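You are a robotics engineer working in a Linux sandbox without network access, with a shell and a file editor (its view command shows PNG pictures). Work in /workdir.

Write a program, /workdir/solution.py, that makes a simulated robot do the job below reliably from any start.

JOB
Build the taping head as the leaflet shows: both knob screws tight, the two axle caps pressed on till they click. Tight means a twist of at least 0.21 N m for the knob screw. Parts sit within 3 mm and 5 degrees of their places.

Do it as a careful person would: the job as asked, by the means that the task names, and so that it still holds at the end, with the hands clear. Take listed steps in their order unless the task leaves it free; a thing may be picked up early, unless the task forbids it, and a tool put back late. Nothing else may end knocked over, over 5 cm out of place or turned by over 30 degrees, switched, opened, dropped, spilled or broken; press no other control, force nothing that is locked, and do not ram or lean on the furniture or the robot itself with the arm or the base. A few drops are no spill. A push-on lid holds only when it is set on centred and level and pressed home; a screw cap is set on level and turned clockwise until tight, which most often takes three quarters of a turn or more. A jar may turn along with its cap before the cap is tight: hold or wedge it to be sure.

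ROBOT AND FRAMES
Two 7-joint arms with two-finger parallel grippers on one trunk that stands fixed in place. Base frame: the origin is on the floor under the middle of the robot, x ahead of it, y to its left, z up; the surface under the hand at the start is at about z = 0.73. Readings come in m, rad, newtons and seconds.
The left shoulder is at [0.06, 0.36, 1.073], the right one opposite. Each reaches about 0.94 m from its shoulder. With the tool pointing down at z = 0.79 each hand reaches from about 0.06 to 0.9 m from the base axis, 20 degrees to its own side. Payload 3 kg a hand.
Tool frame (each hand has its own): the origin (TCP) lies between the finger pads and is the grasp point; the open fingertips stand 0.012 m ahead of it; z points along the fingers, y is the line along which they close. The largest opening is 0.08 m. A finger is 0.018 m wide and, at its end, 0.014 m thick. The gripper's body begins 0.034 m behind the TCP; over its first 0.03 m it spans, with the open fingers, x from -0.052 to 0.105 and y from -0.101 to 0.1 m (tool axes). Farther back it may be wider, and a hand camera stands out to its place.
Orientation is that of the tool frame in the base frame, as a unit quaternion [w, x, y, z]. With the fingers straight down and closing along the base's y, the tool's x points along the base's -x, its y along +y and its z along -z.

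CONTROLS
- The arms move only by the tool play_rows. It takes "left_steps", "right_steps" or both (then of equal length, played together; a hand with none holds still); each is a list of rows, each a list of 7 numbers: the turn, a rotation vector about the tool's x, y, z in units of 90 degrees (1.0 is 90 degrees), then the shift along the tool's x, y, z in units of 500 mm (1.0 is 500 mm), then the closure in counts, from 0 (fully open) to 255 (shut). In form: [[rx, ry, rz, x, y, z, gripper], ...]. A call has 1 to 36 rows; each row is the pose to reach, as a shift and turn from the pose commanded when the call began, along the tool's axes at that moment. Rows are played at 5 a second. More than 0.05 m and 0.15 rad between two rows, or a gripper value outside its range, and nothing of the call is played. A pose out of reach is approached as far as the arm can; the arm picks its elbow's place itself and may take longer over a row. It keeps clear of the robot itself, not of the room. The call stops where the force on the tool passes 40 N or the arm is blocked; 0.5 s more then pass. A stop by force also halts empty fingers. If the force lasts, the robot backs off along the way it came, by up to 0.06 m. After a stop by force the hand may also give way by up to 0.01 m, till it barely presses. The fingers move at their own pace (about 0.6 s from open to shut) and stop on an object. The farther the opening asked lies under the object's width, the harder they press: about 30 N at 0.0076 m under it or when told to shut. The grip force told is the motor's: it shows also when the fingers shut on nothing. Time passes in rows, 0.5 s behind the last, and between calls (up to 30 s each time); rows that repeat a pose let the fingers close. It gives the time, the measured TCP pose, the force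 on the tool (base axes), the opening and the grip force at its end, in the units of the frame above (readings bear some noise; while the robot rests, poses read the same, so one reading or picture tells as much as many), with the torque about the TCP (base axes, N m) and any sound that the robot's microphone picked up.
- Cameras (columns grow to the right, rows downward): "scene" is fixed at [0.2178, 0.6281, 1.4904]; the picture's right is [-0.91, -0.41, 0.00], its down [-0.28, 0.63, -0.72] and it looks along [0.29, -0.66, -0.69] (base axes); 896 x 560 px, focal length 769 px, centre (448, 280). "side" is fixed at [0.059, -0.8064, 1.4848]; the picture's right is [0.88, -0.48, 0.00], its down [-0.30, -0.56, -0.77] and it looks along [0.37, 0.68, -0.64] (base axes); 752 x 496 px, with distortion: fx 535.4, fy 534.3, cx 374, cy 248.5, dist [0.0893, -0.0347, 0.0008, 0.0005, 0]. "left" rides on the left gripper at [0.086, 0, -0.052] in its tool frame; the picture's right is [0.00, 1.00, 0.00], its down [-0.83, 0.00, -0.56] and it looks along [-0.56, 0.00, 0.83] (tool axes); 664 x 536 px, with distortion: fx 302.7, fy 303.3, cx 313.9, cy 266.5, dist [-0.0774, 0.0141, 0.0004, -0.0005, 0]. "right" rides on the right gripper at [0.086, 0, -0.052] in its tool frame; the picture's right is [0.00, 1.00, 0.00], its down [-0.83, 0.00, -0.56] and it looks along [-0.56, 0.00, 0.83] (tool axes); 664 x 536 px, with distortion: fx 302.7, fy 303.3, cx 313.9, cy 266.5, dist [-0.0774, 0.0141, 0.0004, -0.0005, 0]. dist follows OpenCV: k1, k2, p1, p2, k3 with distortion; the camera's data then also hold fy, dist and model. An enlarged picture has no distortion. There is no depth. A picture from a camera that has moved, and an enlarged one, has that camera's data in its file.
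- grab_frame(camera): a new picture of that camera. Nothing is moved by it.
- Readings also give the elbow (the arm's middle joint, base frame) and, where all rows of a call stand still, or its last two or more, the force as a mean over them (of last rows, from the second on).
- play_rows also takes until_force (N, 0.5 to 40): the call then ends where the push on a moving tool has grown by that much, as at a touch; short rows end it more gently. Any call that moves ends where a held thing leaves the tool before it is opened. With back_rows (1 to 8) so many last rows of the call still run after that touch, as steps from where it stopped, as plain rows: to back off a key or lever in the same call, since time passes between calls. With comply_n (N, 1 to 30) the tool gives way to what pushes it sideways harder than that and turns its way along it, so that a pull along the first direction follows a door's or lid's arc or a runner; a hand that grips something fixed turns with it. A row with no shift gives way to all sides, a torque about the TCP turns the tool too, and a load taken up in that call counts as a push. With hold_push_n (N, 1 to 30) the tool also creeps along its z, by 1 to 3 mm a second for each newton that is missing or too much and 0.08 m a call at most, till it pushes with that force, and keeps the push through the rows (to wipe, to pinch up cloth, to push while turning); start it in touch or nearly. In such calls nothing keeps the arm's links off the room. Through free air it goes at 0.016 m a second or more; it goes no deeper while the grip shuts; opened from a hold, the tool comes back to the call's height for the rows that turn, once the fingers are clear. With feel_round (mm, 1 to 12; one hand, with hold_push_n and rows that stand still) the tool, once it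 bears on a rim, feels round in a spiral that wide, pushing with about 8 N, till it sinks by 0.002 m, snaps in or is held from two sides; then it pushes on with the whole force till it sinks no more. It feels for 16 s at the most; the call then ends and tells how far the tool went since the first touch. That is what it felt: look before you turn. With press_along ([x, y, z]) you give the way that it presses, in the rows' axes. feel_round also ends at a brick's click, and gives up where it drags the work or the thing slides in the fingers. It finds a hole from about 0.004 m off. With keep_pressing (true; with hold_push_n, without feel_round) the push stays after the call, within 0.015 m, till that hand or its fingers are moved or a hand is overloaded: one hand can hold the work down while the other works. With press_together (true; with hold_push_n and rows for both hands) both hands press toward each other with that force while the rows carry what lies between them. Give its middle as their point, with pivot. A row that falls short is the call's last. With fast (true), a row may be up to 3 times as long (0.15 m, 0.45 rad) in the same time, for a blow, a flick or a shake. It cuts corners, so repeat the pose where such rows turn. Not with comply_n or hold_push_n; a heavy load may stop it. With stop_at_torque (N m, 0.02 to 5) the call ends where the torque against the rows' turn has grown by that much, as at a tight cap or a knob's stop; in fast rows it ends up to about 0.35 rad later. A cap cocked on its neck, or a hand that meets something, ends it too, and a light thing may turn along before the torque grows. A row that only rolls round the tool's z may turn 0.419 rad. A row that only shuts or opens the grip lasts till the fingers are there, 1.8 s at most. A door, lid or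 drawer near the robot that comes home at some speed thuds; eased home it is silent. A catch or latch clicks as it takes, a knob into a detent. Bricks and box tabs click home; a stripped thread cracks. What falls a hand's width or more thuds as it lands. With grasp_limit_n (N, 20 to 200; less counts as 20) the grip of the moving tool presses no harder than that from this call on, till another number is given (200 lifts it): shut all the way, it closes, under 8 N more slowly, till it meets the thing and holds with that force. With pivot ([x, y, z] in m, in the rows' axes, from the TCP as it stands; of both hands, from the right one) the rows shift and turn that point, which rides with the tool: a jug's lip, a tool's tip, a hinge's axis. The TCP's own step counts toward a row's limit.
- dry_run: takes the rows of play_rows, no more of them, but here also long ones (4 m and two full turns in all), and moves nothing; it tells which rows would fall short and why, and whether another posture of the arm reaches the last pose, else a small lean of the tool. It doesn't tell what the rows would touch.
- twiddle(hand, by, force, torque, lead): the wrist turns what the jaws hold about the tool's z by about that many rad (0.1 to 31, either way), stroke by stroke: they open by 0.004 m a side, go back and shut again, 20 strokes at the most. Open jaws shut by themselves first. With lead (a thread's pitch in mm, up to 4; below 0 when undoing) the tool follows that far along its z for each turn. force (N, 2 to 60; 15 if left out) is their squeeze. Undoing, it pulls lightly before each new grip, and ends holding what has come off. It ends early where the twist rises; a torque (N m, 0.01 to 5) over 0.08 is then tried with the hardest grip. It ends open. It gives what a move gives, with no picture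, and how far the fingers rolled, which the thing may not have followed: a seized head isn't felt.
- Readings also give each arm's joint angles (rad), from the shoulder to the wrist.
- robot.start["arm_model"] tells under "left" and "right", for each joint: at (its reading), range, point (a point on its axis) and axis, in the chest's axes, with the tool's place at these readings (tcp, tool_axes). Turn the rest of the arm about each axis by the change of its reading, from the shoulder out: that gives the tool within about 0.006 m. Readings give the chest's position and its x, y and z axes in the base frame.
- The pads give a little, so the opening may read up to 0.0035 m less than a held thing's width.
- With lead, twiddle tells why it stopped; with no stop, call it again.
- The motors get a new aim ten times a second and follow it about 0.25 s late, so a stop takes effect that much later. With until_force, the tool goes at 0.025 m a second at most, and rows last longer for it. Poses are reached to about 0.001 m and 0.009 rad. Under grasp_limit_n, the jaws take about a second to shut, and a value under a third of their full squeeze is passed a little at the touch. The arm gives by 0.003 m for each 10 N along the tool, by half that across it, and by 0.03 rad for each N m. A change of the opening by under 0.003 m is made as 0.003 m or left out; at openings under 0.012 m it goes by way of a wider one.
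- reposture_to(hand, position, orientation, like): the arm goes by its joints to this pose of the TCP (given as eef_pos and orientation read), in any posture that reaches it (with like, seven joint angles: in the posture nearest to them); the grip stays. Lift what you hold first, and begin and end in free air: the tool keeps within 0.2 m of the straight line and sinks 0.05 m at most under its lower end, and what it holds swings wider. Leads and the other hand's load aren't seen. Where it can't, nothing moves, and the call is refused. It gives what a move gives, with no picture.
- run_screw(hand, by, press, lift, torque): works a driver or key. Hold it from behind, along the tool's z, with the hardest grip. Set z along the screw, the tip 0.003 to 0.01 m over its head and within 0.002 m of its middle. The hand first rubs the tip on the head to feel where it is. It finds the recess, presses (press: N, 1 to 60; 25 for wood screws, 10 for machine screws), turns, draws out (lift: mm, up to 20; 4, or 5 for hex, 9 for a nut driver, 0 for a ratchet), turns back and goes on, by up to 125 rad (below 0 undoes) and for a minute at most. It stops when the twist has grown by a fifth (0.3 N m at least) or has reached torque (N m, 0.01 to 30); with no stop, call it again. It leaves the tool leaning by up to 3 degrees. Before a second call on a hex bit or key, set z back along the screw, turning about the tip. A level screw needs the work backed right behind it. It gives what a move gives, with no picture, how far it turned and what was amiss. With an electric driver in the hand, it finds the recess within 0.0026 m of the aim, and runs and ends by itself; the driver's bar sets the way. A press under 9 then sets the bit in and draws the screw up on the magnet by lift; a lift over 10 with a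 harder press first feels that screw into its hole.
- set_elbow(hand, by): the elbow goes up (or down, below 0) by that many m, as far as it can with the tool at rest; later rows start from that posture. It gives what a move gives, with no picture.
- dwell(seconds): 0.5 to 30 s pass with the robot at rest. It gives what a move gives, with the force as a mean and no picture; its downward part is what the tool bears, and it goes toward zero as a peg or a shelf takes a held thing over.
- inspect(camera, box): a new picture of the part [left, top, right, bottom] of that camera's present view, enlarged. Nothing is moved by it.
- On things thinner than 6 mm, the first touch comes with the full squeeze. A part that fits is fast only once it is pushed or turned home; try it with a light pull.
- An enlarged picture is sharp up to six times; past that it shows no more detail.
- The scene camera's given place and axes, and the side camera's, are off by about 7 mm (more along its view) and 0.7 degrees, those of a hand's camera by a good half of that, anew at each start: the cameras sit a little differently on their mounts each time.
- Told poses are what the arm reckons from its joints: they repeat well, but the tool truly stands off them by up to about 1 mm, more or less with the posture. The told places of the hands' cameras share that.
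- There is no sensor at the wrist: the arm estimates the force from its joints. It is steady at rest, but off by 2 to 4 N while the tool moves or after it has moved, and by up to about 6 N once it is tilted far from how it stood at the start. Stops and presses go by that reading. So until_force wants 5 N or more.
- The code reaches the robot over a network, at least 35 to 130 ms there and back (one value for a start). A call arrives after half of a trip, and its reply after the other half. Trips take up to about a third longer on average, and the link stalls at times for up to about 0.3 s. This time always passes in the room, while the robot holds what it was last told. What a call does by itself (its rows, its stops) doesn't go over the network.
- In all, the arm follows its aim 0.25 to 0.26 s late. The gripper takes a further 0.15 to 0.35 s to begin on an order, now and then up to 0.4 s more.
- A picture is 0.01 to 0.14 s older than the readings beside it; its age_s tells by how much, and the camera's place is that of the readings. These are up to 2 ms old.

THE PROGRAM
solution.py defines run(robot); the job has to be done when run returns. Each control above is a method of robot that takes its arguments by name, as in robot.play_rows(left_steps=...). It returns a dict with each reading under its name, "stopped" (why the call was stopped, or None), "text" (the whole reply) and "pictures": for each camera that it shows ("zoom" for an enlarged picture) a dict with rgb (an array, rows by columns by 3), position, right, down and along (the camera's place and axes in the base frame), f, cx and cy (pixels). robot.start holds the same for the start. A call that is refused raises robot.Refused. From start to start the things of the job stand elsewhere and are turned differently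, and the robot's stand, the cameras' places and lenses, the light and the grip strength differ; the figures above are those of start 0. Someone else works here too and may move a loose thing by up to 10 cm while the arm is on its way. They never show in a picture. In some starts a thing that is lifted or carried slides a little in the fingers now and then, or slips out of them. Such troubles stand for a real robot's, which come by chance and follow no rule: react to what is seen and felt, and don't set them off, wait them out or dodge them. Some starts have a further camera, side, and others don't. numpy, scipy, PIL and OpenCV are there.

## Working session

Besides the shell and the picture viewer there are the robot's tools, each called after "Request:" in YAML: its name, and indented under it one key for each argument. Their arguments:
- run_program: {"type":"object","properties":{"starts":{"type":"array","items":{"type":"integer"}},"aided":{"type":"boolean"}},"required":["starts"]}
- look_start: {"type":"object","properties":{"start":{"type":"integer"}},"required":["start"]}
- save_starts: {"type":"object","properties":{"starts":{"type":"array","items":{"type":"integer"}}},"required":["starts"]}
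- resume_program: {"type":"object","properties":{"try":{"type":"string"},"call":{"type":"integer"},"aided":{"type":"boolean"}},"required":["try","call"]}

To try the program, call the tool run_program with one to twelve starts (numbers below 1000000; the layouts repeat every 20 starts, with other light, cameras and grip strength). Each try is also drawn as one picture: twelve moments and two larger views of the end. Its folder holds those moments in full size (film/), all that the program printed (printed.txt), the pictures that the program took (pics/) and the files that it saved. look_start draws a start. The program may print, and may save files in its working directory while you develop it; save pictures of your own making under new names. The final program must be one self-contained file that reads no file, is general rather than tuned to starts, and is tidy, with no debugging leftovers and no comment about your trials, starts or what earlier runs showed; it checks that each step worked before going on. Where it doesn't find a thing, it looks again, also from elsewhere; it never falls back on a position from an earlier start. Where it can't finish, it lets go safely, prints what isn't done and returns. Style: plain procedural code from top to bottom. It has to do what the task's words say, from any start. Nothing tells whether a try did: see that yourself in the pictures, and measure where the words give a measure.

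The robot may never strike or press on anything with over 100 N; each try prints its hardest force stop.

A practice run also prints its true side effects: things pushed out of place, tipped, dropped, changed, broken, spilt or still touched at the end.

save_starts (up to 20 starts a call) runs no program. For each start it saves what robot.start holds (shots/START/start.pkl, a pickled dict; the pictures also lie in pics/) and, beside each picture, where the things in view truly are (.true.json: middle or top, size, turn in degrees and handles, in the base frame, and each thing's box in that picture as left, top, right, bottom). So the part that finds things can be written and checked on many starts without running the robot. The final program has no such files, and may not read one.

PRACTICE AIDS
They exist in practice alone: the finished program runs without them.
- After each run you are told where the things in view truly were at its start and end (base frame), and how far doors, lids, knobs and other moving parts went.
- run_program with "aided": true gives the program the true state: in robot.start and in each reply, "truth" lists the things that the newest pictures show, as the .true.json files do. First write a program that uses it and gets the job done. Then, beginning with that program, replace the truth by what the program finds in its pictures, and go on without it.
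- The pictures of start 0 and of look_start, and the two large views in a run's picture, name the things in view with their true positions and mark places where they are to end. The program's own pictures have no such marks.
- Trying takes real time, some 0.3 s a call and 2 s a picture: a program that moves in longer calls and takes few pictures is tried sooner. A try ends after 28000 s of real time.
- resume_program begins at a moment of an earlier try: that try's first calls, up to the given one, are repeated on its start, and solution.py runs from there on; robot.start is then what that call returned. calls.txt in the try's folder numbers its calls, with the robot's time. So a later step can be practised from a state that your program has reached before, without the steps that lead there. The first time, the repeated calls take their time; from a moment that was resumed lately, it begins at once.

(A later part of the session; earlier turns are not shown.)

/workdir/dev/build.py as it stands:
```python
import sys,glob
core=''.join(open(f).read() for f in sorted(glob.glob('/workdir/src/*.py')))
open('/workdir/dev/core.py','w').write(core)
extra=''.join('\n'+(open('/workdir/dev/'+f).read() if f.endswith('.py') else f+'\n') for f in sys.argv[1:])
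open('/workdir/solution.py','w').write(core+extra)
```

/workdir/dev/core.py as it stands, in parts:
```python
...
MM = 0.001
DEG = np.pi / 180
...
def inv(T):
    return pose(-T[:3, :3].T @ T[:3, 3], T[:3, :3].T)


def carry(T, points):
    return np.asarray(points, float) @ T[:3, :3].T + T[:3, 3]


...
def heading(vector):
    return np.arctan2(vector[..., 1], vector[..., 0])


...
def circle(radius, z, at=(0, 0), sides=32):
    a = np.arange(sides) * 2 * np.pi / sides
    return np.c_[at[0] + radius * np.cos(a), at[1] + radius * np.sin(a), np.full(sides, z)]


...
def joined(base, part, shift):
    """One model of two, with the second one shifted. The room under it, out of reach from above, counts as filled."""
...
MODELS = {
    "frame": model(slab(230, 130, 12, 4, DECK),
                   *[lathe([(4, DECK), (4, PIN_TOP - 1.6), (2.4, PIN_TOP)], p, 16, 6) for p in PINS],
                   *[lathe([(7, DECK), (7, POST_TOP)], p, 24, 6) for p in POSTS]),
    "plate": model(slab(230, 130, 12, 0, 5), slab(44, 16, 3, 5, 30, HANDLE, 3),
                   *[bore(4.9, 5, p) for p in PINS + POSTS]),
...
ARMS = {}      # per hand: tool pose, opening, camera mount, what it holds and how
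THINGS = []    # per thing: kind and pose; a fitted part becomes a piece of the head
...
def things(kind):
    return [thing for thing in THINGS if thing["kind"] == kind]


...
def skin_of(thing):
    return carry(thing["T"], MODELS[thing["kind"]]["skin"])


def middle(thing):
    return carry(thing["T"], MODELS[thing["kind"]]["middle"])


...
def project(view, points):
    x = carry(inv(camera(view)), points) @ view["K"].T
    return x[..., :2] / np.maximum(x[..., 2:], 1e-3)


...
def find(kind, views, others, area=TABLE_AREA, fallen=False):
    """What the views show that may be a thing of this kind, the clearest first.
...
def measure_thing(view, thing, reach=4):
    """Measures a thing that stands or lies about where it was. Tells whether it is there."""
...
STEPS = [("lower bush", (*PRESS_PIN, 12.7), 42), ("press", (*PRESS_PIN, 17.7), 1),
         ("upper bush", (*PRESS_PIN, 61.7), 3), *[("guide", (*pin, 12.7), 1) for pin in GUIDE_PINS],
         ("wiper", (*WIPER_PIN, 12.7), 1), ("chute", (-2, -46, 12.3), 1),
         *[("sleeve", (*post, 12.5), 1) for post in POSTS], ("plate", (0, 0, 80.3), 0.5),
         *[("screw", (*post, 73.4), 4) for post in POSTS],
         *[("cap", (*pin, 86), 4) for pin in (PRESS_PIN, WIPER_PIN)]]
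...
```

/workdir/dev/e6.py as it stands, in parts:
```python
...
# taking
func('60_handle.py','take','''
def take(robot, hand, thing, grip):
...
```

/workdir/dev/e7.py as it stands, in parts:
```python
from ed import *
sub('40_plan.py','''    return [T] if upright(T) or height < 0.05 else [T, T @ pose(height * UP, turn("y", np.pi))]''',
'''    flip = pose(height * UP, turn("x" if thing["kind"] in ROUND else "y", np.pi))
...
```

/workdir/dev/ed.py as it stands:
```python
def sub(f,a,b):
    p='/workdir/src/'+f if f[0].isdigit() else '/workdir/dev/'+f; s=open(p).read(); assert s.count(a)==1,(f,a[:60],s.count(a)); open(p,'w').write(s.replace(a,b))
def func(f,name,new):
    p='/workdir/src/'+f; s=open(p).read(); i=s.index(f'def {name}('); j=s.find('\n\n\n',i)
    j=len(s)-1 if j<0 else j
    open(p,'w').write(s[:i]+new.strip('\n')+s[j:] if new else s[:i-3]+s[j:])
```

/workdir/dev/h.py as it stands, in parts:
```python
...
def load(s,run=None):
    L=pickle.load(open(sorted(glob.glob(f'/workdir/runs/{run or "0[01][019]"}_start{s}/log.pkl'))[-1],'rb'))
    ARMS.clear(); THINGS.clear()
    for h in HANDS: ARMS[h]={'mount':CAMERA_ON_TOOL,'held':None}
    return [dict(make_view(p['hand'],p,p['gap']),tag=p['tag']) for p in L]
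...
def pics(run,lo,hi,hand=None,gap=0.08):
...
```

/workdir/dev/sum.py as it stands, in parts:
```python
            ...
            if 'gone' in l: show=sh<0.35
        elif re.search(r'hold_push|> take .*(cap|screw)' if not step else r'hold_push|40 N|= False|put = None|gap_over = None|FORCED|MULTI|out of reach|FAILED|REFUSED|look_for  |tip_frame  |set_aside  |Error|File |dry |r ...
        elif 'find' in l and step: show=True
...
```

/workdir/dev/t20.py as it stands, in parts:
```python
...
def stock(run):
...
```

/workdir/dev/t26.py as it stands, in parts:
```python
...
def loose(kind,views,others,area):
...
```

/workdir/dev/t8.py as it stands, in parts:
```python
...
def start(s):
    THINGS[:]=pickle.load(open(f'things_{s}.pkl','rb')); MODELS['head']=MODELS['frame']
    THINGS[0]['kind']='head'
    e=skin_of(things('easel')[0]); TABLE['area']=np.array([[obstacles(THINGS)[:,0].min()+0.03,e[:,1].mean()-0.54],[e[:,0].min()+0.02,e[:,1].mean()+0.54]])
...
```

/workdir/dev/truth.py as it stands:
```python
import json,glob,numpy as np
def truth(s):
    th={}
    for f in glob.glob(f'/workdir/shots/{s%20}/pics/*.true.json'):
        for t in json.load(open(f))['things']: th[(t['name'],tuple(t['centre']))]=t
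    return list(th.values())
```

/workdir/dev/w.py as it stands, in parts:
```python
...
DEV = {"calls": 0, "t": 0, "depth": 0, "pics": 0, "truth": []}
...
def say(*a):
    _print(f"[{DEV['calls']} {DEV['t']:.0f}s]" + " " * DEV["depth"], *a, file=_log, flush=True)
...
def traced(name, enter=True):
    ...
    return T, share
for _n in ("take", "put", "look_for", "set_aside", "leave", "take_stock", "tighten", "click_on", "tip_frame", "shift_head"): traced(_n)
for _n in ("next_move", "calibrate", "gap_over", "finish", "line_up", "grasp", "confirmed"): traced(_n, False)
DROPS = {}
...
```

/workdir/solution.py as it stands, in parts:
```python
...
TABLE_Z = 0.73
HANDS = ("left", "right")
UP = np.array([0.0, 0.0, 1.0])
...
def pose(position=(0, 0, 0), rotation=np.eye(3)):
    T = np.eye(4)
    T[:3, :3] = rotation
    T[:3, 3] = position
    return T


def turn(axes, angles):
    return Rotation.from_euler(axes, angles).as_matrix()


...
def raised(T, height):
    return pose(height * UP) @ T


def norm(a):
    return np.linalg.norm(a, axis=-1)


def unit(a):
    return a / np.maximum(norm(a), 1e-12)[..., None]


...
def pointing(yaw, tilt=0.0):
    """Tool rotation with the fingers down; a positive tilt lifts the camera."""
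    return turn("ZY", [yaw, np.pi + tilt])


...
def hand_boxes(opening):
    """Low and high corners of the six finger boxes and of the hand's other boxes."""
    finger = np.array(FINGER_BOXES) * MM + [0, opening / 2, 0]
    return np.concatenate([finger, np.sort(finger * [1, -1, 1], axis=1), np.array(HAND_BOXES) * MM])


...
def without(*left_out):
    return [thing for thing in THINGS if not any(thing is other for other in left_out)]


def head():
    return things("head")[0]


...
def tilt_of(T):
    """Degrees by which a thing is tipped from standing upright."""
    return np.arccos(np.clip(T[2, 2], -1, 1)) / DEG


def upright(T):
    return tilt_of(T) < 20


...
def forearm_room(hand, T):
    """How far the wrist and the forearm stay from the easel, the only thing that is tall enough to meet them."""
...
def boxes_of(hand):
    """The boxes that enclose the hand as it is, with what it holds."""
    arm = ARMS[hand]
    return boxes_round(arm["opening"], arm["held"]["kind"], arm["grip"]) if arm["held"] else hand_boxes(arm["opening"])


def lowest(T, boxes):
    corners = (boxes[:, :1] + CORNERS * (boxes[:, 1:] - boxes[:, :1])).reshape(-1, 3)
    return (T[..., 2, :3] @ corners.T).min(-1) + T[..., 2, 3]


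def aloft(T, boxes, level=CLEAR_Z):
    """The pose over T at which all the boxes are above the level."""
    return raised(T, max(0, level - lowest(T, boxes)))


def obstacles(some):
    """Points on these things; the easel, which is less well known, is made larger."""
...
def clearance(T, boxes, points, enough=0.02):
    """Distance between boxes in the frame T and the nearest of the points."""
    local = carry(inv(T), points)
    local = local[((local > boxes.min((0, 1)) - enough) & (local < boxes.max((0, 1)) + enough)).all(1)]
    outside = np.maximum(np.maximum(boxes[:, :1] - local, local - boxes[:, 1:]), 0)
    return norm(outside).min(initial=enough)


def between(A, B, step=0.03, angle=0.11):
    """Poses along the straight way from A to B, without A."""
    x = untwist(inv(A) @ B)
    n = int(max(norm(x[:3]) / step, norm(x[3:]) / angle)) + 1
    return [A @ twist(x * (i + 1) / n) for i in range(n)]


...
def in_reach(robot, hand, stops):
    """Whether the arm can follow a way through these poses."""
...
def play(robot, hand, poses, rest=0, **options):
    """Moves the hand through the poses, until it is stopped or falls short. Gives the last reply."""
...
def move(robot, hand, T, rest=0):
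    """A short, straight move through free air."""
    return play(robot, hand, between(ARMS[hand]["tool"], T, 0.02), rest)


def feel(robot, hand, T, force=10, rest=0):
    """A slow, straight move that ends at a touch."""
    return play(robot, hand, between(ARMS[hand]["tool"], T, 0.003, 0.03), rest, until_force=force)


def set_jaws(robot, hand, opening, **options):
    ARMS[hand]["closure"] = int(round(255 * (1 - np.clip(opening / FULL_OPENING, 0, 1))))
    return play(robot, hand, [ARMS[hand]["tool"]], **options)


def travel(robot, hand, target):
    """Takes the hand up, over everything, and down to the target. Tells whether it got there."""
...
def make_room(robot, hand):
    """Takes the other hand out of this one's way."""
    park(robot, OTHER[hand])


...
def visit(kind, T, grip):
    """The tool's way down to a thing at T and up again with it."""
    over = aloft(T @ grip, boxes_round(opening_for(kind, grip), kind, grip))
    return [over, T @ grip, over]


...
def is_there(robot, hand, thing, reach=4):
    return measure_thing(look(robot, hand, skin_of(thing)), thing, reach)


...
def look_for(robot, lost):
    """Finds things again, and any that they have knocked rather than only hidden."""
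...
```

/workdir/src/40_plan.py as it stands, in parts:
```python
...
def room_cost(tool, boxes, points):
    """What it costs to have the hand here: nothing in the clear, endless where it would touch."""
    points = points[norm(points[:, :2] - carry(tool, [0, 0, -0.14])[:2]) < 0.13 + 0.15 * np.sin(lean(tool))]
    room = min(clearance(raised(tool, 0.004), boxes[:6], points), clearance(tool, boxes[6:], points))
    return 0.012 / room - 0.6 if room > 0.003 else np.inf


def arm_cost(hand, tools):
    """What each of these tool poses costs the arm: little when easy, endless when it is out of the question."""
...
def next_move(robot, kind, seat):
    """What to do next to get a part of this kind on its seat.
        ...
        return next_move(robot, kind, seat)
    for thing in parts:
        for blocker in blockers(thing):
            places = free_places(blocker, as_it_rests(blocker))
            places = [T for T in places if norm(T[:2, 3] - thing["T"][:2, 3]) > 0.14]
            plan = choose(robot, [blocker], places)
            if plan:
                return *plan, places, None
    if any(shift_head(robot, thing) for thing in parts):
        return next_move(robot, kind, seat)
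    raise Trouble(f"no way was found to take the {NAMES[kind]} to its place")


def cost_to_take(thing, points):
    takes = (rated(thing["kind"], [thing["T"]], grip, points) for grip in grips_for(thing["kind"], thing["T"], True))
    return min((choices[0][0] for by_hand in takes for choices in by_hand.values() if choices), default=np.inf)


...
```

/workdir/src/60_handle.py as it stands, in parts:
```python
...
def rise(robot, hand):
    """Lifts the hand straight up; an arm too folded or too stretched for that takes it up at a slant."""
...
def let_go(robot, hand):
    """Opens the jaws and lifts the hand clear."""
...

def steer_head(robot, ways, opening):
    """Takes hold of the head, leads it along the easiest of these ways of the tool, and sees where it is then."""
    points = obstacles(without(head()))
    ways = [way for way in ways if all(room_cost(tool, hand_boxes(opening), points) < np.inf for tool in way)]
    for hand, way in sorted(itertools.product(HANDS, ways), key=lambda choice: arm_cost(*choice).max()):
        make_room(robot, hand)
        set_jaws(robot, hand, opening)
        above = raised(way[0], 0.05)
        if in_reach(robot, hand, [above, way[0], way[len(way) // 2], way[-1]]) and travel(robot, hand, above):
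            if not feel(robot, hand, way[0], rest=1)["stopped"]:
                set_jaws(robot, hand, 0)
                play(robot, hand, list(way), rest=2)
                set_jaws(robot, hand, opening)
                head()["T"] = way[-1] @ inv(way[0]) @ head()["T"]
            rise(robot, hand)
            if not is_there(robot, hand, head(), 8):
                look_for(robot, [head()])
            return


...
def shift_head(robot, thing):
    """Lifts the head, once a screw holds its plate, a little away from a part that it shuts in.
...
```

```bash
cd /workdir/dev; cat h.py; cat > t40.py <<'E'
from t20 import *
import pickle
run='036_start171'
V=stock(run)
for k in ('block','plate'): THINGS.append(find(k,V,THINGS)[0])
for kind,place,_ in STEPS[:5]: MODELS['head']=joined(MODELS['head'],MODELS[kind],np.array(place)*MM)
W=pics(run,426,436)
g=find('guide',W[:3],THINGS,np.array([[0.5,-0.3],[0.9,0.1]]),True)[0]
print(measure_thing(W[-1],g),middle(g),heading(g['T'][:3,2])/DEG)
THINGS.append(g)
e=things('easel')[0]; print('easel',e['T'].round(4)); 
foot=carry(e['T'],np.array([[-146.5,y,0] for y in (-206,0,206)])*MM); print(foot, 'guide in easel',carry(inv(e['T']),skin_of(g))[:,2].min())
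pickle.dump((ARMS,THINGS,MODELS['head']),open('s171.pkl','wb'))
ims=[]
for v in (W[0],W[-1]):
    im=np.clip(v['image'][:,:,::-1],0,255).astype(np.uint8).copy()
    pts=carry(e['T'],np.array([[-146.5,y,z] for y in range(-206,207,4) for z in (0,)])*MM)
    for u in project(v,pts): cv2.circle(im,(int(u[0]),int(u[1])),1,(255,0,255),-1)
    ims.append(im)
cv2.imwrite('v.png',np.hstack(ims))
E
python t40.py
```

```text
import sys,glob,pickle,time; sys.path.insert(0,'/workdir/dev')
import core; from core import *
from truth import truth
np.set_printoptions(precision=3,suppress=True,linewidth=170)
KIND={'head frame':'frame','spacer sleeve':'sleeve','guide roller':'guide','wiper roller':'wiper','press roller':'press','flanged bush':'lower bush','tape chute':'chute','cover plate':'plate','knob screw':'screw','axle cap':'cap'}
def load(s,run=None):
    L=pickle.load(open(sorted(glob.glob(f'/workdir/runs/{run or "0[01][019]"}_start{s}/log.pkl'))[-1],'rb'))
    ARMS.clear(); THINGS.clear()
    for h in HANDS: ARMS[h]={'mount':CAMERA_ON_TOOL,'held':None}
    return [dict(make_view(p['hand'],p,p['gap']),tag=p['tag']) for p in L]
def overlay(view,things,scale=1):
    im=np.clip(view['image'][:,:,::-1],0,255).astype(np.uint8); im=cv2.resize(im,None,fx=scale,fy=scale,interpolation=cv2.INTER_CUBIC)
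    for t in things:
        e=visible_edges(t['kind'],t['T'],view,[o for o in things if o is not t])
        for u,v in project(view,carry(t['T'],e[:,:3])): cv2.circle(im,(int(((u+.5)*scale-.5)*16),int(((v+.5)*scale-.5)*16)),12,(255,0,255),-1,cv2.LINE_AA,4)
    return im
def sheet(ims,cols,name='/workdir/dev/v.png',sc=1):
    ims=list(ims)
    while len(ims)%cols: ims.append(np.zeros_like(ims[0]))
    o=np.vstack([np.hstack(ims[i:i+cols]) for i in range(0,len(ims),cols)])
    cv2.imwrite(name,cv2.resize(o,None,fx=sc,fy=sc,interpolation=cv2.INTER_AREA))
import json,os
def restore(run,i):
    a,t,tb,MODELS['head'],n=pickle.load(open(f'/workdir/runs/{run}/state{i}.pkl','rb'))
    ARMS.clear(); ARMS.update(a); THINGS[:]=t; TABLE.update(tb)
def pics(run,lo,hi,hand=None,gap=0.08):
    out=[]
    for f in sorted(glob.glob(f'/workdir/runs/{run}/pics/*.png'),key=lambda f:int(os.path.basename(f).split('_')[0])):
        n,c=os.path.basename(f)[:-4].split('_')[:2]
        if lo<=int(n)<=hi and (c in HANDS or (c=='zoom' and hand)):
            p=json.load(open(f[:-4]+'.json')); p['rgb']=cv2.imread(f)[:,:,::-1]
            out.append(dict(make_view(c if c in HANDS else hand,p,gap),n=int(n)))
    return out
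True [ 0.686 -0.078  0.742] 109.7752087474424
easel [[ 0.499  0.032 -0.866  0.78 ]
 [-0.015  1.     0.028 -0.142]
 [ 0.866 -0.001  0.5    0.865]
 [ 0.     0.     0.     1.   ]]
[[ 0.701 -0.346  0.738]
 [ 0.707 -0.14   0.738]
 [ 0.714  0.066  0.738]] guide in easel 0.0012653730303747723
```

View /workdir/dev/v.png

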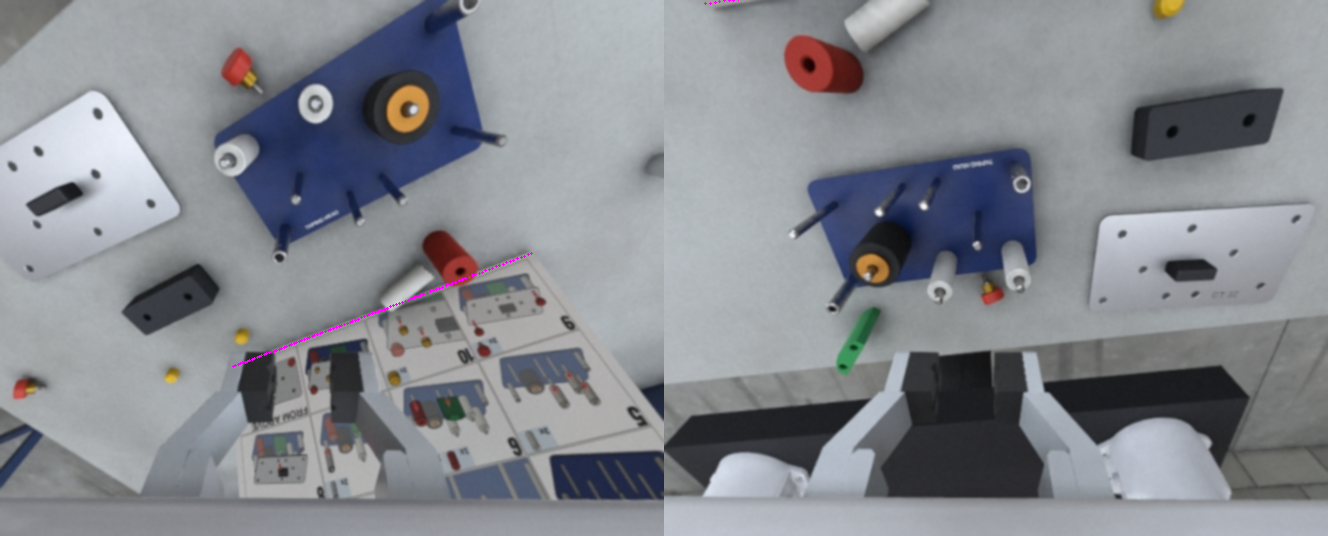

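```bash
cd /workdir/dev; cp -r ../src ../dev/src_036; cp ../solution.py sol_036.py; python - <<'E'
from ed import *
func('60_handle.py','steer_head','''
def approach(robot, ways, opening, points):
    """Brings a hand to over the start of the easiest of these ways of the tool. Gives hand and way, or None."""
    boxes = hand_boxes(opening)
    rooms = [max(room_cost(tool, boxes, points) for tool in way) for way in ways]
    choices = [(room + arm_cost(hand, way).max(), hand, way) for room, way in zip(rooms, ways) for hand in HANDS
               if room < np.inf and lowest(way, boxes).min() > TABLE_Z + MM]
    for _, hand, way in sorted(choices, key=lambda choice: choice[0])[:12]:
        make_room(robot, hand)
        set_jaws(robot, hand, opening)
        above = raised(way[0], 0.05)
        if in_reach(robot, hand, [above, way[0], way[len(way) // 2], way[-1]]) and travel(robot, hand, above):
            return hand, way
    return None


def rake(robot, thing):
    """Draws a part that lies where it cannot be taken toward free room, with the shut fingertips on its back.

    Tells whether that could be tried.
    """
    if thing.get("strokes") == 6:
        return False
    thing["strokes"] = thing.get("strokes", 0) + 1
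    body, points = skin_of(thing), np.vstack([skin_of(other) for other in without(thing)])
    nearest = cKDTree(points)
    away = max(circle(1, 0, sides=24), key=lambda way: nearest.query(body + 0.02 * way)[0].min())
    back = np.r_[middle(thing)[:2], body[:, 2].max()]
    stroke = np.array([pose(share * (0.036 * away - 0.008 * UP)) for share in (0, 0.5, 1)])
    ways = []
    for side, yaw, tilt in itertools.product((1, -1), (0, 25, -25), (10, 20, 30, 40)):
        rotation = pointing(heading(-side * away) + yaw * DEG, -side * tilt * DEG)
        ways.append(stroke @ pose(back, rotation) @ pose([-side * 0.009, 0, -0.012]))
    plan = approach(robot, ways, 0, points)
    if plan:
        hand, way = plan
        if feel(robot, hand, raised(way[0], -0.008), 6)["stopped"]:
            tool = ARMS[hand]["tool"]
            play(robot, hand, between(tool, pose(0.036 * away) @ tool, 0.002), hold_push_n=8,
                 press_along=(-UP @ tool[:3, :3]).tolist())
        rise(robot, hand)
        look_for(robot, [thing])
    return bool(plan)


def steer_head(robot, ways, opening):
    """Takes hold of the head, leads it along the easiest of these ways of the tool, and sees where it is then."""
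    plan = approach(robot, ways, opening, obstacles(without(head())))
    if not plan:
        return
    hand, way = plan
    if not feel(robot, hand, way[0], rest=1)["stopped"]:
        set_jaws(robot, hand, 0)
        play(robot, hand, list(way), rest=2)
        set_jaws(robot, hand, opening)
        head()["T"] = way[-1] @ inv(way[0]) @ head()["T"]
    rise(robot, hand)
    if not is_there(robot, hand, head(), 8):
        look_for(robot, [head()])
''')
sub('40_plan.py','''    if any(shift_head(robot, thing) for thing in parts):
        return next_move(robot, kind, seat)
''','''    if any(free(robot, thing) for free in (rake, shift_head) for thing in parts):
        return next_move(robot, kind, seat)
''')
E
python build.py; cat > t41.py <<'E'
from h import *
def ways_for(thing):
    got={}
    def fake(robot,ways,opening,points):
        boxes=hand_boxes(opening)
        rooms=[max(room_cost(tool,boxes,points) for tool in way) for way in ways]
        ch=[(round(room+arm_cost(hand,way).max(),1),hand,i) for i,(room,way) in enumerate(zip(rooms,ways)) for hand in HANDS if room<np.inf and lowest(way,boxes).min()>TABLE_Z+MM]
        L=list(itertools.product((1,-1),(0,25,-25),(10,20,30,40)))
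        got['c']=[(float(c),h[0],L[i]) for c,h,i in sorted(ch)]; got['w']=ways
        return None
    core.approach=fake; thing.pop('strokes',None); rake(None,thing); return got
if __name__=='__main__':
    a,t,MODELS['head']=pickle.load(open('s171.pkl','rb')); THINGS[:]=t; ARMS.update(a)
    g=things('guide')[0]; r=ways_for(g); print(r['c']); print(r['w'][1][0], r['w'][1][-1][:3,3],r['w'][13][0])
    for d in (0,0.01,0.02,0.03,0.04,0.05): print(d,cost_to_take(dict(g,T=pose([-d,0,0])@g['T']),obstacles(without(g))))
E
python t41.py
```

```text
[(1.8, 'r', (1, 25, 20)), (2.0, 'l', (-1, 0, 30)), (2.2, 'r', (-1, 0, 30)), (2.3, 'l', (1, 25, 20)), (2.9, 'r', (1, 25, 30)), (3.2, 'l', (1, 25, 30)), (3.2, 'l', (-1, 25, 30)), (3.7, 'r', (-1, -25, 30)), (4.2, 'r', (-1, 25, 30)), (4.5, 'l', (-1, -25, 30))]
[[-0.94   0.     0.342  0.691]
 [ 0.     1.    -0.    -0.078]
 [-0.342  0.    -0.94   0.77 ]
 [ 0.     0.     0.     1.   ]] [ 0.655 -0.078  0.762] [[ 0.94  -0.     0.342  0.691]
 [-0.    -1.    -0.    -0.078]
 [ 0.342  0.    -0.94   0.77 ]
 [ 0.     0.     0.     1.   ]]
0 inf
0.01 inf
0.02 5.955548618417358
0.03 5.2764647802291975
0.04 4.8095288930201905
0.05 4.010564140027759
```

```bash
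cd /workdir/dev; python - <<'E'
from ed import *
sub('60_handle.py','''    if thing.get("strokes") == 6:
        return False
''','''    if thing.get("strokes") == 6 or (thing["kind"] == "screw" and upright(thing["T"])):
        return False
''')
sub('w.py','''"tip_frame", "shift_head"): traced(_n)''','''"tip_frame", "shift_head", "rake"): traced(_n)''')
sub('w.py','''"grasp", "confirmed"): traced(_n, False)''','''"grasp", "confirmed", "approach"): traced(_n, False)''')
sub('sum.py','''tip_frame  |''','''tip_frame  |rake|approach|''')
open('w.py','a').write('''
FOOT_DROPS = 0
FOOT = {}
_su4 = set_up
def set_up(robot):
    if FOOT_DROPS:
        g = np.random.default_rng(int(robot.start["pictures"]["left"]["rgb"].sum()) % 100000)
        for i in g.choice([0, 1, 2, 3, 5, 6, 7, 8, 9, 12, 13, 14], FOOT_DROPS, replace=False).tolist(): FOOT[i] = g
        say("FOOT", list(FOOT))
    _su4(robot)
_take2 = take
def take(robot, hand, thing, grip):
    r = _take2(robot, hand, thing, grip)
    if not r or DEV.get("step") not in FOOT or not upright(thing["T"]): return r
    g = FOOT.pop(DEV["step"]); arm = ARMS[hand]; kind = thing["kind"]; E = things("easel")[0]["T"]
    make_room(robot, hand)
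    away = unit(E[:3, 2] * [1, 1, 0]); shape = MODELS[kind]; tall = shape["height"] > 0.05
    points = np.vstack([skin_of(o) for o in without(thing)]); loose = np.vstack([skin_of(o) for o in without(thing, things("easel")[0])])
    best = None
    for _ in range(1500):
        fall = turn("z", g.choice([-1, 1]) * g.uniform(65, 90) * DEG if tall else g.uniform(-30, 30) * DEG) @ away
        R = Rotation.from_rotvec(np.cross(UP, fall) * g.uniform(*((46, 52) if kind in ("press", "chute") else (28, 36) if tall else (15, 45))) * DEG).as_matrix() @ turn("z", g.uniform(0, 7))
        T = pose(carry(E, [-0.1465, g.uniform(-0.17, 0.17), 0]), R)
        T = raised(T, TABLE_Z + (0.001 if tall else g.uniform(0.001, 0.02)) - carry(T, shape["skin"])[:, 2].min())
        T = pose(away * (g.uniform(0.002, 0.005) - carry(inv(E) @ T, shape["skin"])[:, 2].min()) / 0.866) @ T
        tool = T @ arm["grip"]; boxes = hand_boxes(arm["opening"] + 0.012)
        if lowest(tool, boxes) < TABLE_Z + 0.003 or norm(loose[:, :2] - (T[:3, 3] + 0.03 * tall * fall)[:2]).min() < 0.055: continue
        if clearance(tool, boxes, points) < 0.004 or forearm_room(hand, tool) < 0: continue
        c = arm_cost(hand, tool[None])[0]
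        if c < np.inf and in_reach(robot, hand, visit(kind, T, arm["grip"])): best = tool; break
    if best is None or not travel(robot, hand, aloft(best, boxes_of(hand))): say("NO FOOT DROP", kind); return r
    move(robot, hand, raised(best, 0.02)); feel(robot, hand, best)
    say("FORCED DROP at foot", kind); let_go(robot, hand); look_for(robot, [thing])
    say("FORCED gap to board", round(carry(inv(E), skin_of(thing))[:, 2].min() * 1000, 1), "tilt", round(tilt_of(thing["T"])))
    return False
''')
E
python build.py w.py 'MAX_CALLS=1700
FOOT_DROPS=4'; python -c "import ast;ast.parse(open('../solution.py').read())"
```

```text
(no output)
```

Request:
run_program:
  starts: [160,161,162,163,164,165,167,171]
  aided: true

```text
start 160: the program ran to its end; ended at 1842 s after 1096 calls; force stops 0; side effects: none; picture: runs/037_start160/film.png
truly, at the start (base frame, m): head frame middle [0.445, -0.008, 0.778], turned -85.0 degrees; spacer sleeve middle [0.491, 0.192, 0.764], turned -99.0 degrees; spacer sleeve middle [0.689, 0.316, 0.764], turned 137.0 degrees; guide roller middle [0.421, 0.236, 0.763], turned 148.0 degrees; guide roller middle [0.336, -0.032, 0.763], turned -83.0 degrees; guide roller middle [0.335, 0.174, 0.763], turned 112.0 degrees; wiper roller middle [0.649, 0.198, 0.763], turned -75.0 degrees; press roller middle [0.58, 0.057, 0.758], turned -97.0 degrees; flanged bush middle [0.321, -0.161, 0.739], turned 178.0 degrees; flanged bush middle [0.415, 0.152, 0.739], turned -76.0 degrees; tape chute middle [0.466, 0.263, 0.763], turned -85.0 degrees; cover plate middle [0.455, -0.454, 0.746], turned -92.0 degrees; knob screw middle [0.648, -0.326, 0.74], turned -102.0 degrees; knob screw middle [0.575, -0.257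, 0.74], turned 71.0 degrees; axle cap middle [0.512, -0.185, 0.738], turned 26.0 degrees; axle cap middle [0.583, -0.485, 0.738], turned -34.0 degrees
truly, at the end (base frame, m): head frame middle [0.444, -0.009, 0.778], turned -84.0 degrees; spacer sleeve middle [0.501, -0.101, 0.777], turned -126.0 degrees; spacer sleeve middle [0.386, 0.084, 0.777], turned 101.0 degrees; guide roller middle [0.433, 0.046, 0.776], turned 64.0 degrees; guide roller middle [0.486, 0.007, 0.776], turned 14.0 degrees; guide roller middle [0.477, 0.083, 0.776], turned 107.0 degrees; wiper roller middle [0.415, -0.104, 0.776], turned -102.0 degrees; press roller middle [0.458, -0.051, 0.777], turned -145.0 degrees; flanged bush middle [0.458, -0.052, 0.752], turned -176.0 degrees; flanged bush middle [0.458, -0.051, 0.801], turned -100.0 degrees; tape chute middle [0.399, -0.011, 0.776], turned -84.0 degrees; cover plate middle [0.444, -0.009, 0.826], turned -84.0 degrees; knob screw middle [0.501, -0.102, 0.821], turned 93.0 degrees; knob screw middle [0.386, 0.084, 0.821], turned 178.0 degrees; axle cap middle [0.415, -0.104, 0.825], turned 31.0 degrees; axle cap middle [0.458, -0.052, 0.825], turned -28.0 degrees

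start 161: the program ran to its end; ended at 2224 s after 1269 calls; force stops 0; side effects: none; picture: runs/037_start161/film.png
truly, at the start (base frame, m): head frame middle [0.442, -0.011, 0.778], turned 91.0 degrees; spacer sleeve middle [0.423, 0.381, 0.764], turned -168.0 degrees; spacer sleeve middle [0.567, 0.071, 0.764], turned 18.0 degrees; guide roller middle [0.554, 0.25, 0.763], turned 62.0 degrees; guide roller middle [0.603, -0.039, 0.763], turned -14.0 degrees; guide roller middle [0.703, 0.214, 0.763], turned 39.0 degrees; wiper roller middle [0.454, 0.325, 0.763], turned -173.0 degrees; press roller middle [0.478, 0.174, 0.758], turned 20.0 degrees; flanged bush middle [0.337, 0.025, 0.739], turned 26.0 degrees; flanged bush middle [0.367, 0.151, 0.739], turned -102.0 degrees; tape chute middle [0.348, 0.257, 0.763], turned 26.0 degrees; cover plate middle [0.376, -0.314, 0.746], turned -92.0 degrees; knob screw middle [0.542, -0.243, 0.74], turned -42.0 degrees; knob screw middle [0.575, -0.201, 0.74], turned -151.0 degrees; axle cap middle [0.599, 0.014, 0.738], turned 147.0 degrees; axle cap middle [0.461, -0.163, 0.738], turned -30.0 degrees
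truly, at the end (base frame, m): head frame middle [0.441, -0.011, 0.778], turned 91.0 degrees; spacer sleeve middle [0.491, -0.108, 0.777], turned 136.0 degrees; spacer sleeve middle [0.392, 0.087, 0.777], turned -167.0 degrees; guide roller middle [0.448, -0.067, 0.776], turned 174.0 degrees; guide roller middle [0.401, -0.099, 0.776], turned -75.0 degrees; guide roller middle [0.398, -0.024, 0.776], turned -40.0 degrees; wiper roller middle [0.478, 0.082, 0.776], turned 159.0 degrees; press roller middle [0.431, 0.033, 0.777], turned 0.0 degrees; flanged bush middle [0.431, 0.033, 0.752], turned -37.0 degrees; flanged bush middle [0.431, 0.033, 0.801], turned -89.0 degrees; tape chute middle [0.486, -0.012, 0.776], turned 91.0 degrees; cover plate middle [0.442, -0.011, 0.826], turned 91.0 degrees; knob screw middle [0.392, 0.086, 0.821], turned 61.0 degrees; knob screw middle [0.491, -0.108, 0.821], turned -136.0 degrees; axle cap middle [0.478, 0.082, 0.825], turned 140.0 degrees; axle cap middle [0.431, 0.033, 0.825], turned 158.0 degrees

start 162: the program ran to its end; ended at 1543 s after 858 calls; force stops 0; side effects: none; picture: runs/037_start162/film.png
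truly, at the start (base frame, m): head frame middle [0.401, -0.081, 0.778], turned -87.0 degrees; spacer sleeve middle [0.511, -0.221, 0.764], turned -172.0 degrees; spacer sleeve middle [0.56, 0.131, 0.764], turned -13.0 degrees; guide roller middle [0.41, 0.148, 0.763], turned -124.0 degrees; guide roller middle [0.539, -0.021, 0.763], turned -128.0 degrees; guide roller middle [0.254, 0.141, 0.763], turned -73.0 degrees; wiper roller middle [0.265, 0.228, 0.763], turned -46.0 degrees; press roller middle [0.466, 0.238, 0.758], turned 113.0 degrees; flanged bush middle [0.482, 0.104, 0.739], turned 131.0 degrees; flanged bush middle [0.288, 0.091, 0.739], turned -80.0 degrees; tape chute middle [0.267, -0.051, 0.763], turned -104.0 degrees; cover plate middle [0.311, -0.401, 0.746], turned -97.0 degrees; knob screw middle [0.539, -0.16, 0.74], turned 59.0 degrees; knob screw middle [0.438, -0.266, 0.74], turned -169.0 degrees; axle cap middle [0.522, -0.31, 0.738], turned -166.0 degrees; axle cap middle [0.411, -0.552, 0.738], turned -36.0 degrees
truly, at the end (base frame, m): head frame middle [0.4, -0.082, 0.778], turned -86.0 degrees; spacer sleeve middle [0.455, -0.177, 0.777], turned -70.0 degrees; spacer sleeve middle [0.345, 0.013, 0.777], turned -63.0 degrees; guide roller middle [0.436, 0.008, 0.776], turned -133.0 degrees; guide roller middle [0.443, -0.067, 0.776], turned -84.0 degrees; guide roller middle [0.39, -0.027, 0.776], turned -171.0 degrees; wiper roller middle [0.368, -0.176, 0.776], turned 79.0 degrees; press roller middle [0.412, -0.125, 0.777], turned -79.0 degrees; flanged bush middle [0.413, -0.125, 0.752], turned -174.0 degrees; flanged bush middle [0.413, -0.125, 0.801], turned -98.0 degrees; tape chute middle [0.356, -0.083, 0.776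], turned -86.0 degrees; cover plate middle [0.4, -0.082, 0.826], turned -86.0 degrees; knob screw middle [0.346, 0.013, 0.821], turned 140.0 degrees; knob screw middle [0.455, -0.177, 0.821], turned -74.0 degrees; axle cap middle [0.413, -0.125, 0.825], turned -140.0 degrees; axle cap middle [0.616, -0.112, 0.738], turned -56.0 degrees
Stopped: no way was found to take the axle cap to its place.
Not fitted: axle cap

start 163: the program ran to its end; ended at 1587 s after 915 calls; force stops 0; side effects: none; picture: runs/037_start163/film.png
truly, at the start (base frame, m): head frame middle [0.65, -0.05, 0.778], turned -90.0 degrees; spacer sleeve middle [0.782, 0.264, 0.764], turned -68.0 degrees; spacer sleeve middle [0.728, 0.175, 0.764], turned 151.0 degrees; guide roller middle [0.639, 0.257, 0.763], turned 127.0 degrees; guide roller middle [0.534, 0.052, 0.763], turned -9.0 degrees; guide roller middle [0.581, 0.185, 0.763], turned -4.0 degrees; wiper roller middle [0.576, 0.109, 0.763], turned -162.0 degrees; press roller middle [0.553, 0.272, 0.758], turned -41.0 degrees; flanged bush middle [0.711, 0.392, 0.739], turned 153.0 degrees; flanged bush middle [0.63, 0.207, 0.739], turned -94.0 degrees; tape chute middle [0.68, 0.105, 0.763], turned 10.0 degrees; cover plate middle [0.601, -0.327, 0.746], turned -90.0 degrees; knob screw middle [0.537, -0.046, 0.74], turned 179.0 degrees; knob screw middle [0.745, -0.118, 0.74], turned -90.0 degrees; axle cap middle [0.829, -0.217, 0.738], turned -50.0 degrees; axle cap middle [0.502, -0.315, 0.738], turned -44.0 degrees
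truly, at the end (base frame, m): head frame middle [0.649, -0.05, 0.778], turned -90.0 degrees; spacer sleeve middle [0.697, -0.148, 0.777], turned -74.0 degrees; spacer sleeve middle [0.601, 0.047, 0.777], turned 127.0 degrees; guide roller middle [0.693, -0.038, 0.776], turned 120.0 degrees; guide roller middle [0.643, 0.005, 0.776], turned 120.0 degrees; guide roller middle [0.691, 0.038, 0.776], turned -24.0 degrees; wiper roller middle [0.611, -0.142, 0.776], turned 165.0 degrees; press roller middle [0.659, -0.094, 0.777], turned -148.0 degrees; flanged bush middle [0.659, -0.094, 0.752], turned -133.0 degrees; flanged bush middle [0.659, -0.094, 0.801], turned 175.0 degrees; tape chute middle [0.605, -0.049, 0.776], turned -90.0 degrees; cover plate middle [0.649, -0.051, 0.826], turned -90.0 degrees; knob screw middle [0.697, -0.148, 0.821], turned -55.0 degrees; knob screw middle [0.601, 0.048, 0.821], turned 8.0 degrees; axle cap middle [0.659, -0.094, 0.825], turned 27.0 degrees; axle cap middle [0.611, -0.142, 0.825], turned 114.0 degrees

start 164: the program ran to its end; ended at 1340 s after 791 calls; force stops 0; side effects: none; picture: runs/037_start164/film.png
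truly, at the start (base frame, m): head frame middle [0.585, -0.044, 0.778], turned 82.0 degrees; spacer sleeve middle [0.529, 0.116, 0.764], turned 45.0 degrees; spacer sleeve middle [0.397, 0.322, 0.764], turned 113.0 degrees; guide roller middle [0.372, 0.223, 0.763], turned 67.0 degrees; guide roller middle [0.443, -0.155, 0.763], turned -118.0 degrees; guide roller middle [0.527, 0.185, 0.763], turned -168.0 degrees; wiper roller middle [0.608, 0.298, 0.763], turned 139.0 degrees; press roller middle [0.615, 0.217, 0.758], turned -106.0 degrees; flanged bush middle [0.461, 0.155, 0.739], turned -25.0 degrees; flanged bush middle [0.377, 0.108, 0.739], turned -78.0 degrees; tape chute middle [0.453, -0.022, 0.763], turned -51.0 degrees; cover plate middle [0.441, -0.349, 0.746], turned -89.0 degrees; knob screw middle [0.387, -0.168, 0.74], turned 58.0 degrees; knob screw middle [0.673, -0.372, 0.74], turned -39.0 degrees; axle cap middle [0.428, 0.052, 0.738], turned -136.0 degrees; axle cap middle [0.379, -0.056, 0.738], turned -148.0 degrees
truly, at the end (base frame, m): head frame middle [0.585, -0.044, 0.778], turned 82.0 degrees; spacer sleeve middle [0.552, 0.06, 0.777], turned 23.0 degrees; spacer sleeve middle [0.619, -0.147, 0.777], turned -180.0 degrees; guide roller middle [0.583, -0.101, 0.776], turned 43.0 degrees; guide roller middle [0.54, -0.05, 0.776], turned -100.0 degrees; guide roller middle [0.531, -0.125, 0.776], turned 170.0 degrees; wiper roller middle [0.635, 0.041, 0.776], turned 67.0 degrees; press roller middle [0.581, 0.001, 0.777], turned -144.0 degrees; flanged bush middle [0.581, 0.001, 0.752], turned 30.0 degrees; flanged bush middle [0.581, 0.001, 0.801], turned -77.0 degrees; tape chute middle [0.628, -0.052, 0.776], turned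 82.0 degrees; cover plate middle [0.585, -0.044, 0.826], turned 82.0 degrees; knob screw middle [0.551, 0.06, 0.821], turned 159.0 degrees; knob screw middle [0.618, -0.148, 0.821], turned 133.0 degrees; axle cap middle [0.581, 0.001, 0.825], turned -82.0 degrees; axle cap middle [0.636, 0.041, 0.825], turned 85.0 degrees

start 165: the program ran to its end; ended at 1333 s after 852 calls; force stops 1, the hardest at 40 N; side effects: head chute on the floor; picture: runs/037_start165/film.png
truly, at the start (base frame, m): head frame middle [0.56, -0.11, 0.778], turned 87.0 degrees; spacer sleeve middle [0.567, 0.215, 0.764], turned -45.0 degrees; spacer sleeve middle [0.472, 0.141, 0.764], turned 78.0 degrees; guide roller middle [0.399, -0.222, 0.763], turned -106.0 degrees; guide roller middle [0.415, -0.133, 0.763], turned -122.0 degrees; guide roller middle [0.548, 0.075, 0.763], turned 122.0 degrees; wiper roller middle [0.543, 0.135, 0.763], turned -56.0 degrees; press roller middle [0.643, 0.054, 0.758], turned 76.0 degrees; flanged bush middle [0.44, 0.249, 0.739], turned -101.0 degrees; flanged bush middle [0.459, 0.076, 0.739], turned -57.0 degrees; tape chute middle [0.538, 0.315, 0.763], turned 135.0 degrees; cover plate middle [0.457, -0.408, 0.746], turned -102.0 degrees; knob screw middle [0.701, -0.243, 0.74], turned 12.0 degrees; knob screw middle [0.706, -0.437, 0.74], turned 77.0 degrees; axle cap middle [0.608, -0.272, 0.738], turned 174.0 degrees; axle cap middle [0.669, -0.475, 0.738], turned 69.0 degrees
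truly, at the end (base frame, m): head frame middle [0.559, -0.112, 0.778], turned 88.0 degrees; spacer sleeve middle [0.567, 0.215, 0.764], turned -45.0 degrees; spacer sleeve middle [0.472, 0.141, 0.764], turned 78.0 degrees; guide roller middle [0.514, -0.199, 0.776], turned -96.0 degrees; guide roller middle [0.515, -0.122, 0.776], turned -163.0 degrees; guide roller middle [0.563, -0.168, 0.776], turned -146.0 degrees; wiper roller middle [0.6, -0.022, 0.776], turned -84.0 degrees; press roller middle [0.551, -0.068, 0.777], turned 30.0 degrees; flanged bush middle [0.551, -0.068, 0.752], turned -81.0 degrees; flanged bush middle [0.551, -0.068, 0.801], turned -13.0 degrees; tape chute middle [0.256, -0.17, 0.01], turned -153.0 degrees; cover plate middle [0.457, -0.408, 0.746], turned -102.0 degrees; knob screw middle [0.703, -0.247, 0.74], turned -26.0 degrees; knob screw middle [0.706, -0.437, 0.74], turned 77.0 degrees; axle cap middle [0.608, -0.272, 0.738], turned 174.0 degrees; axle cap middle [0.669, -0.475, 0.738], turned 69.0 degrees
Stopped: the tape chute was not found again.
Not fitted: tape chute, spacer sleeve, spacer sleeve, cover plate, knob screw, knob screw, axle cap, axle cap

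start 167: the program ran to its end; ended at 207 s after 127 calls; force stops 0; side effects: none; picture: runs/037_start167/film.png
truly, at the start (base frame, m): head frame middle [0.489, -0.042, 0.778], turned -18.0 degrees; spacer sleeve middle [0.29, 0.155, 0.764], turned 88.0 degrees; spacer sleeve middle [0.503, 0.257, 0.764], turned -4.0 degrees; guide roller middle [0.359, 0.378, 0.763], turned 115.0 degrees; guide roller middle [0.428, 0.204, 0.763], turned 111.0 degrees; guide roller middle [0.342, 0.195, 0.763], turned 99.0 degrees; wiper roller middle [0.573, 0.281, 0.763], turned 48.0 degrees; press roller middle [0.557, 0.115, 0.758], turned 25.0 degrees; flanged bush middle [0.321, -0.072, 0.739], turned -65.0 degrees; flanged bush middle [0.333, 0.144, 0.739], turned -88.0 degrees; tape chute middle [0.403, 0.129, 0.763], turned 129.0 degrees; cover plate middle [0.383, -0.408, 0.746], turned 104.0 degrees; knob screw middle [0.593, -0.286, 0.74], turned 136.0 degrees; knob screw middle [0.591, -0.381, 0.74], turned -160.0 degrees; axle cap middle [0.584, -0.203, 0.738], turned -63.0 degrees; axle cap middle [0.323, -0.177, 0.738], turned 113.0 degrees
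truly, at the end (base frame, m): head frame middle [0.489, -0.042, 0.778], turned -18.0 degrees; spacer sleeve middle [0.29, 0.155, 0.764], turned 88.0 degrees; spacer sleeve middle [0.503, 0.257, 0.764], turned -4.0 degrees; guide roller middle [0.359, 0.378, 0.763], turned 115.0 degrees; guide roller middle [0.428, 0.204, 0.763], turned 111.0 degrees; guide roller middle [0.342, 0.195, 0.763], turned 99.0 degrees; wiper roller middle [0.573, 0.281, 0.763], turned 48.0 degrees; press roller middle [0.557, 0.115, 0.758], turned 25.0 degrees; flanged bush middle [0.657, -0.106, 0.739], turned -160.0 degrees; flanged bush middle [0.333, 0.144, 0.739], turned -88.0 degrees; tape chute middle [0.403, 0.129, 0.763], turned 129.0 degrees; cover plate middle [0.383, -0.408, 0.746], turned 104.0 degrees; knob screw middle [0.593, -0.286, 0.74], turned 136.0 degrees; knob screw middle [0.591, -0.381, 0.74], turned -160.0 degrees; axle cap middle [0.584, -0.203, 0.738], turned -63.0 degrees; axle cap middle [0.323, -0.177, 0.738], turned 113.0 degrees
Stopped: no way was found to take the lower flanged bush to its place.
Not fitted: lower flanged bush, press roller, upper flanged bush, guide roller, guide roller, guide roller, wiper roller, tape chute, spacer sleeve, spacer sleeve, cover plate, knob screw, knob screw, axle cap, axle cap

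start 171: the program ran to its end; ended at 767 s after 488 calls; force stops 0; side effects: none; picture: runs/037_start171/film.png
truly, at the start (base frame, m): head frame middle [0.503, -0.069, 0.778], turned 90.0 degrees; spacer sleeve middle [0.639, 0.373, 0.764], turned -95.0 degrees; spacer sleeve middle [0.674, 0.198, 0.764], turned 110.0 degrees; guide roller middle [0.596, 0.14, 0.763], turned 13.0 degrees; guide roller middle [0.423, 0.263, 0.763], turned -63.0 degrees; guide roller middle [0.697, 0.252, 0.763], turned 146.0 degrees; wiper roller middle [0.654, -0.026, 0.763], turned -62.0 degrees; press roller middle [0.407, 0.318, 0.758], turned 179.0 degrees; flanged bush middle [0.383, -0.019, 0.739], turned 6.0 degrees; flanged bush middle [0.474, 0.093, 0.739], turned -76.0 degrees; tape chute middle [0.378, 0.047, 0.763], turned -40.0 degrees; cover plate middle [0.411, -0.367, 0.746], turned -95.0 degrees; knob screw middle [0.641, -0.146, 0.74], turned -13.0 degrees; knob screw middle [0.414, -0.126, 0.74], turned 5.0 degrees; axle cap middle [0.66, -0.303, 0.738], turned 40.0 degrees; axle cap middle [0.673, -0.438, 0.738], turned -34.0 degrees
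truly, at the end (base frame, m): head frame middle [0.503, -0.069, 0.778], turned 90.0 degrees; spacer sleeve middle [0.639, 0.373, 0.764], turned -95.0 degrees; spacer sleeve middle [0.674, 0.198, 0.764], turned 110.0 degrees; guide roller middle [0.462, -0.157, 0.776], turned -19.0 degrees; guide roller middle [0.459, -0.081, 0.776], turned -93.0 degrees; guide roller middle [0.509, -0.125, 0.776], turned -33.0 degrees; wiper roller middle [0.541, 0.023, 0.776], turned -127.0 degrees; press roller middle [0.494, -0.025, 0.777], turned 136.0 degrees; flanged bush middle [0.493, -0.025, 0.752], turned 154.0 degrees; flanged bush middle [0.493, -0.025, 0.801], turned -86.0 degrees; tape chute middle [0.647, 0.056, 0.741], turned 173.0 degrees; cover plate middle [0.411, -0.367, 0.746], turned -95.0 degrees; knob screw middle [0.57, -0.674, 0.74], turned 48.0 degrees; knob screw middle [0.414, -0.126, 0.74], turned 5.0 degrees; axle cap middle [0.428, -0.612, 0.738], turned 53.0 degrees; axle cap middle [0.673, -0.438, 0.738], turned -34.0 degrees
Stopped: no way was found to take the tape chute to its place.
Not fitted: tape chute, spacer sleeve, spacer sleeve, cover plate, knob screw, knob screw, axle cap, axle cap
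```

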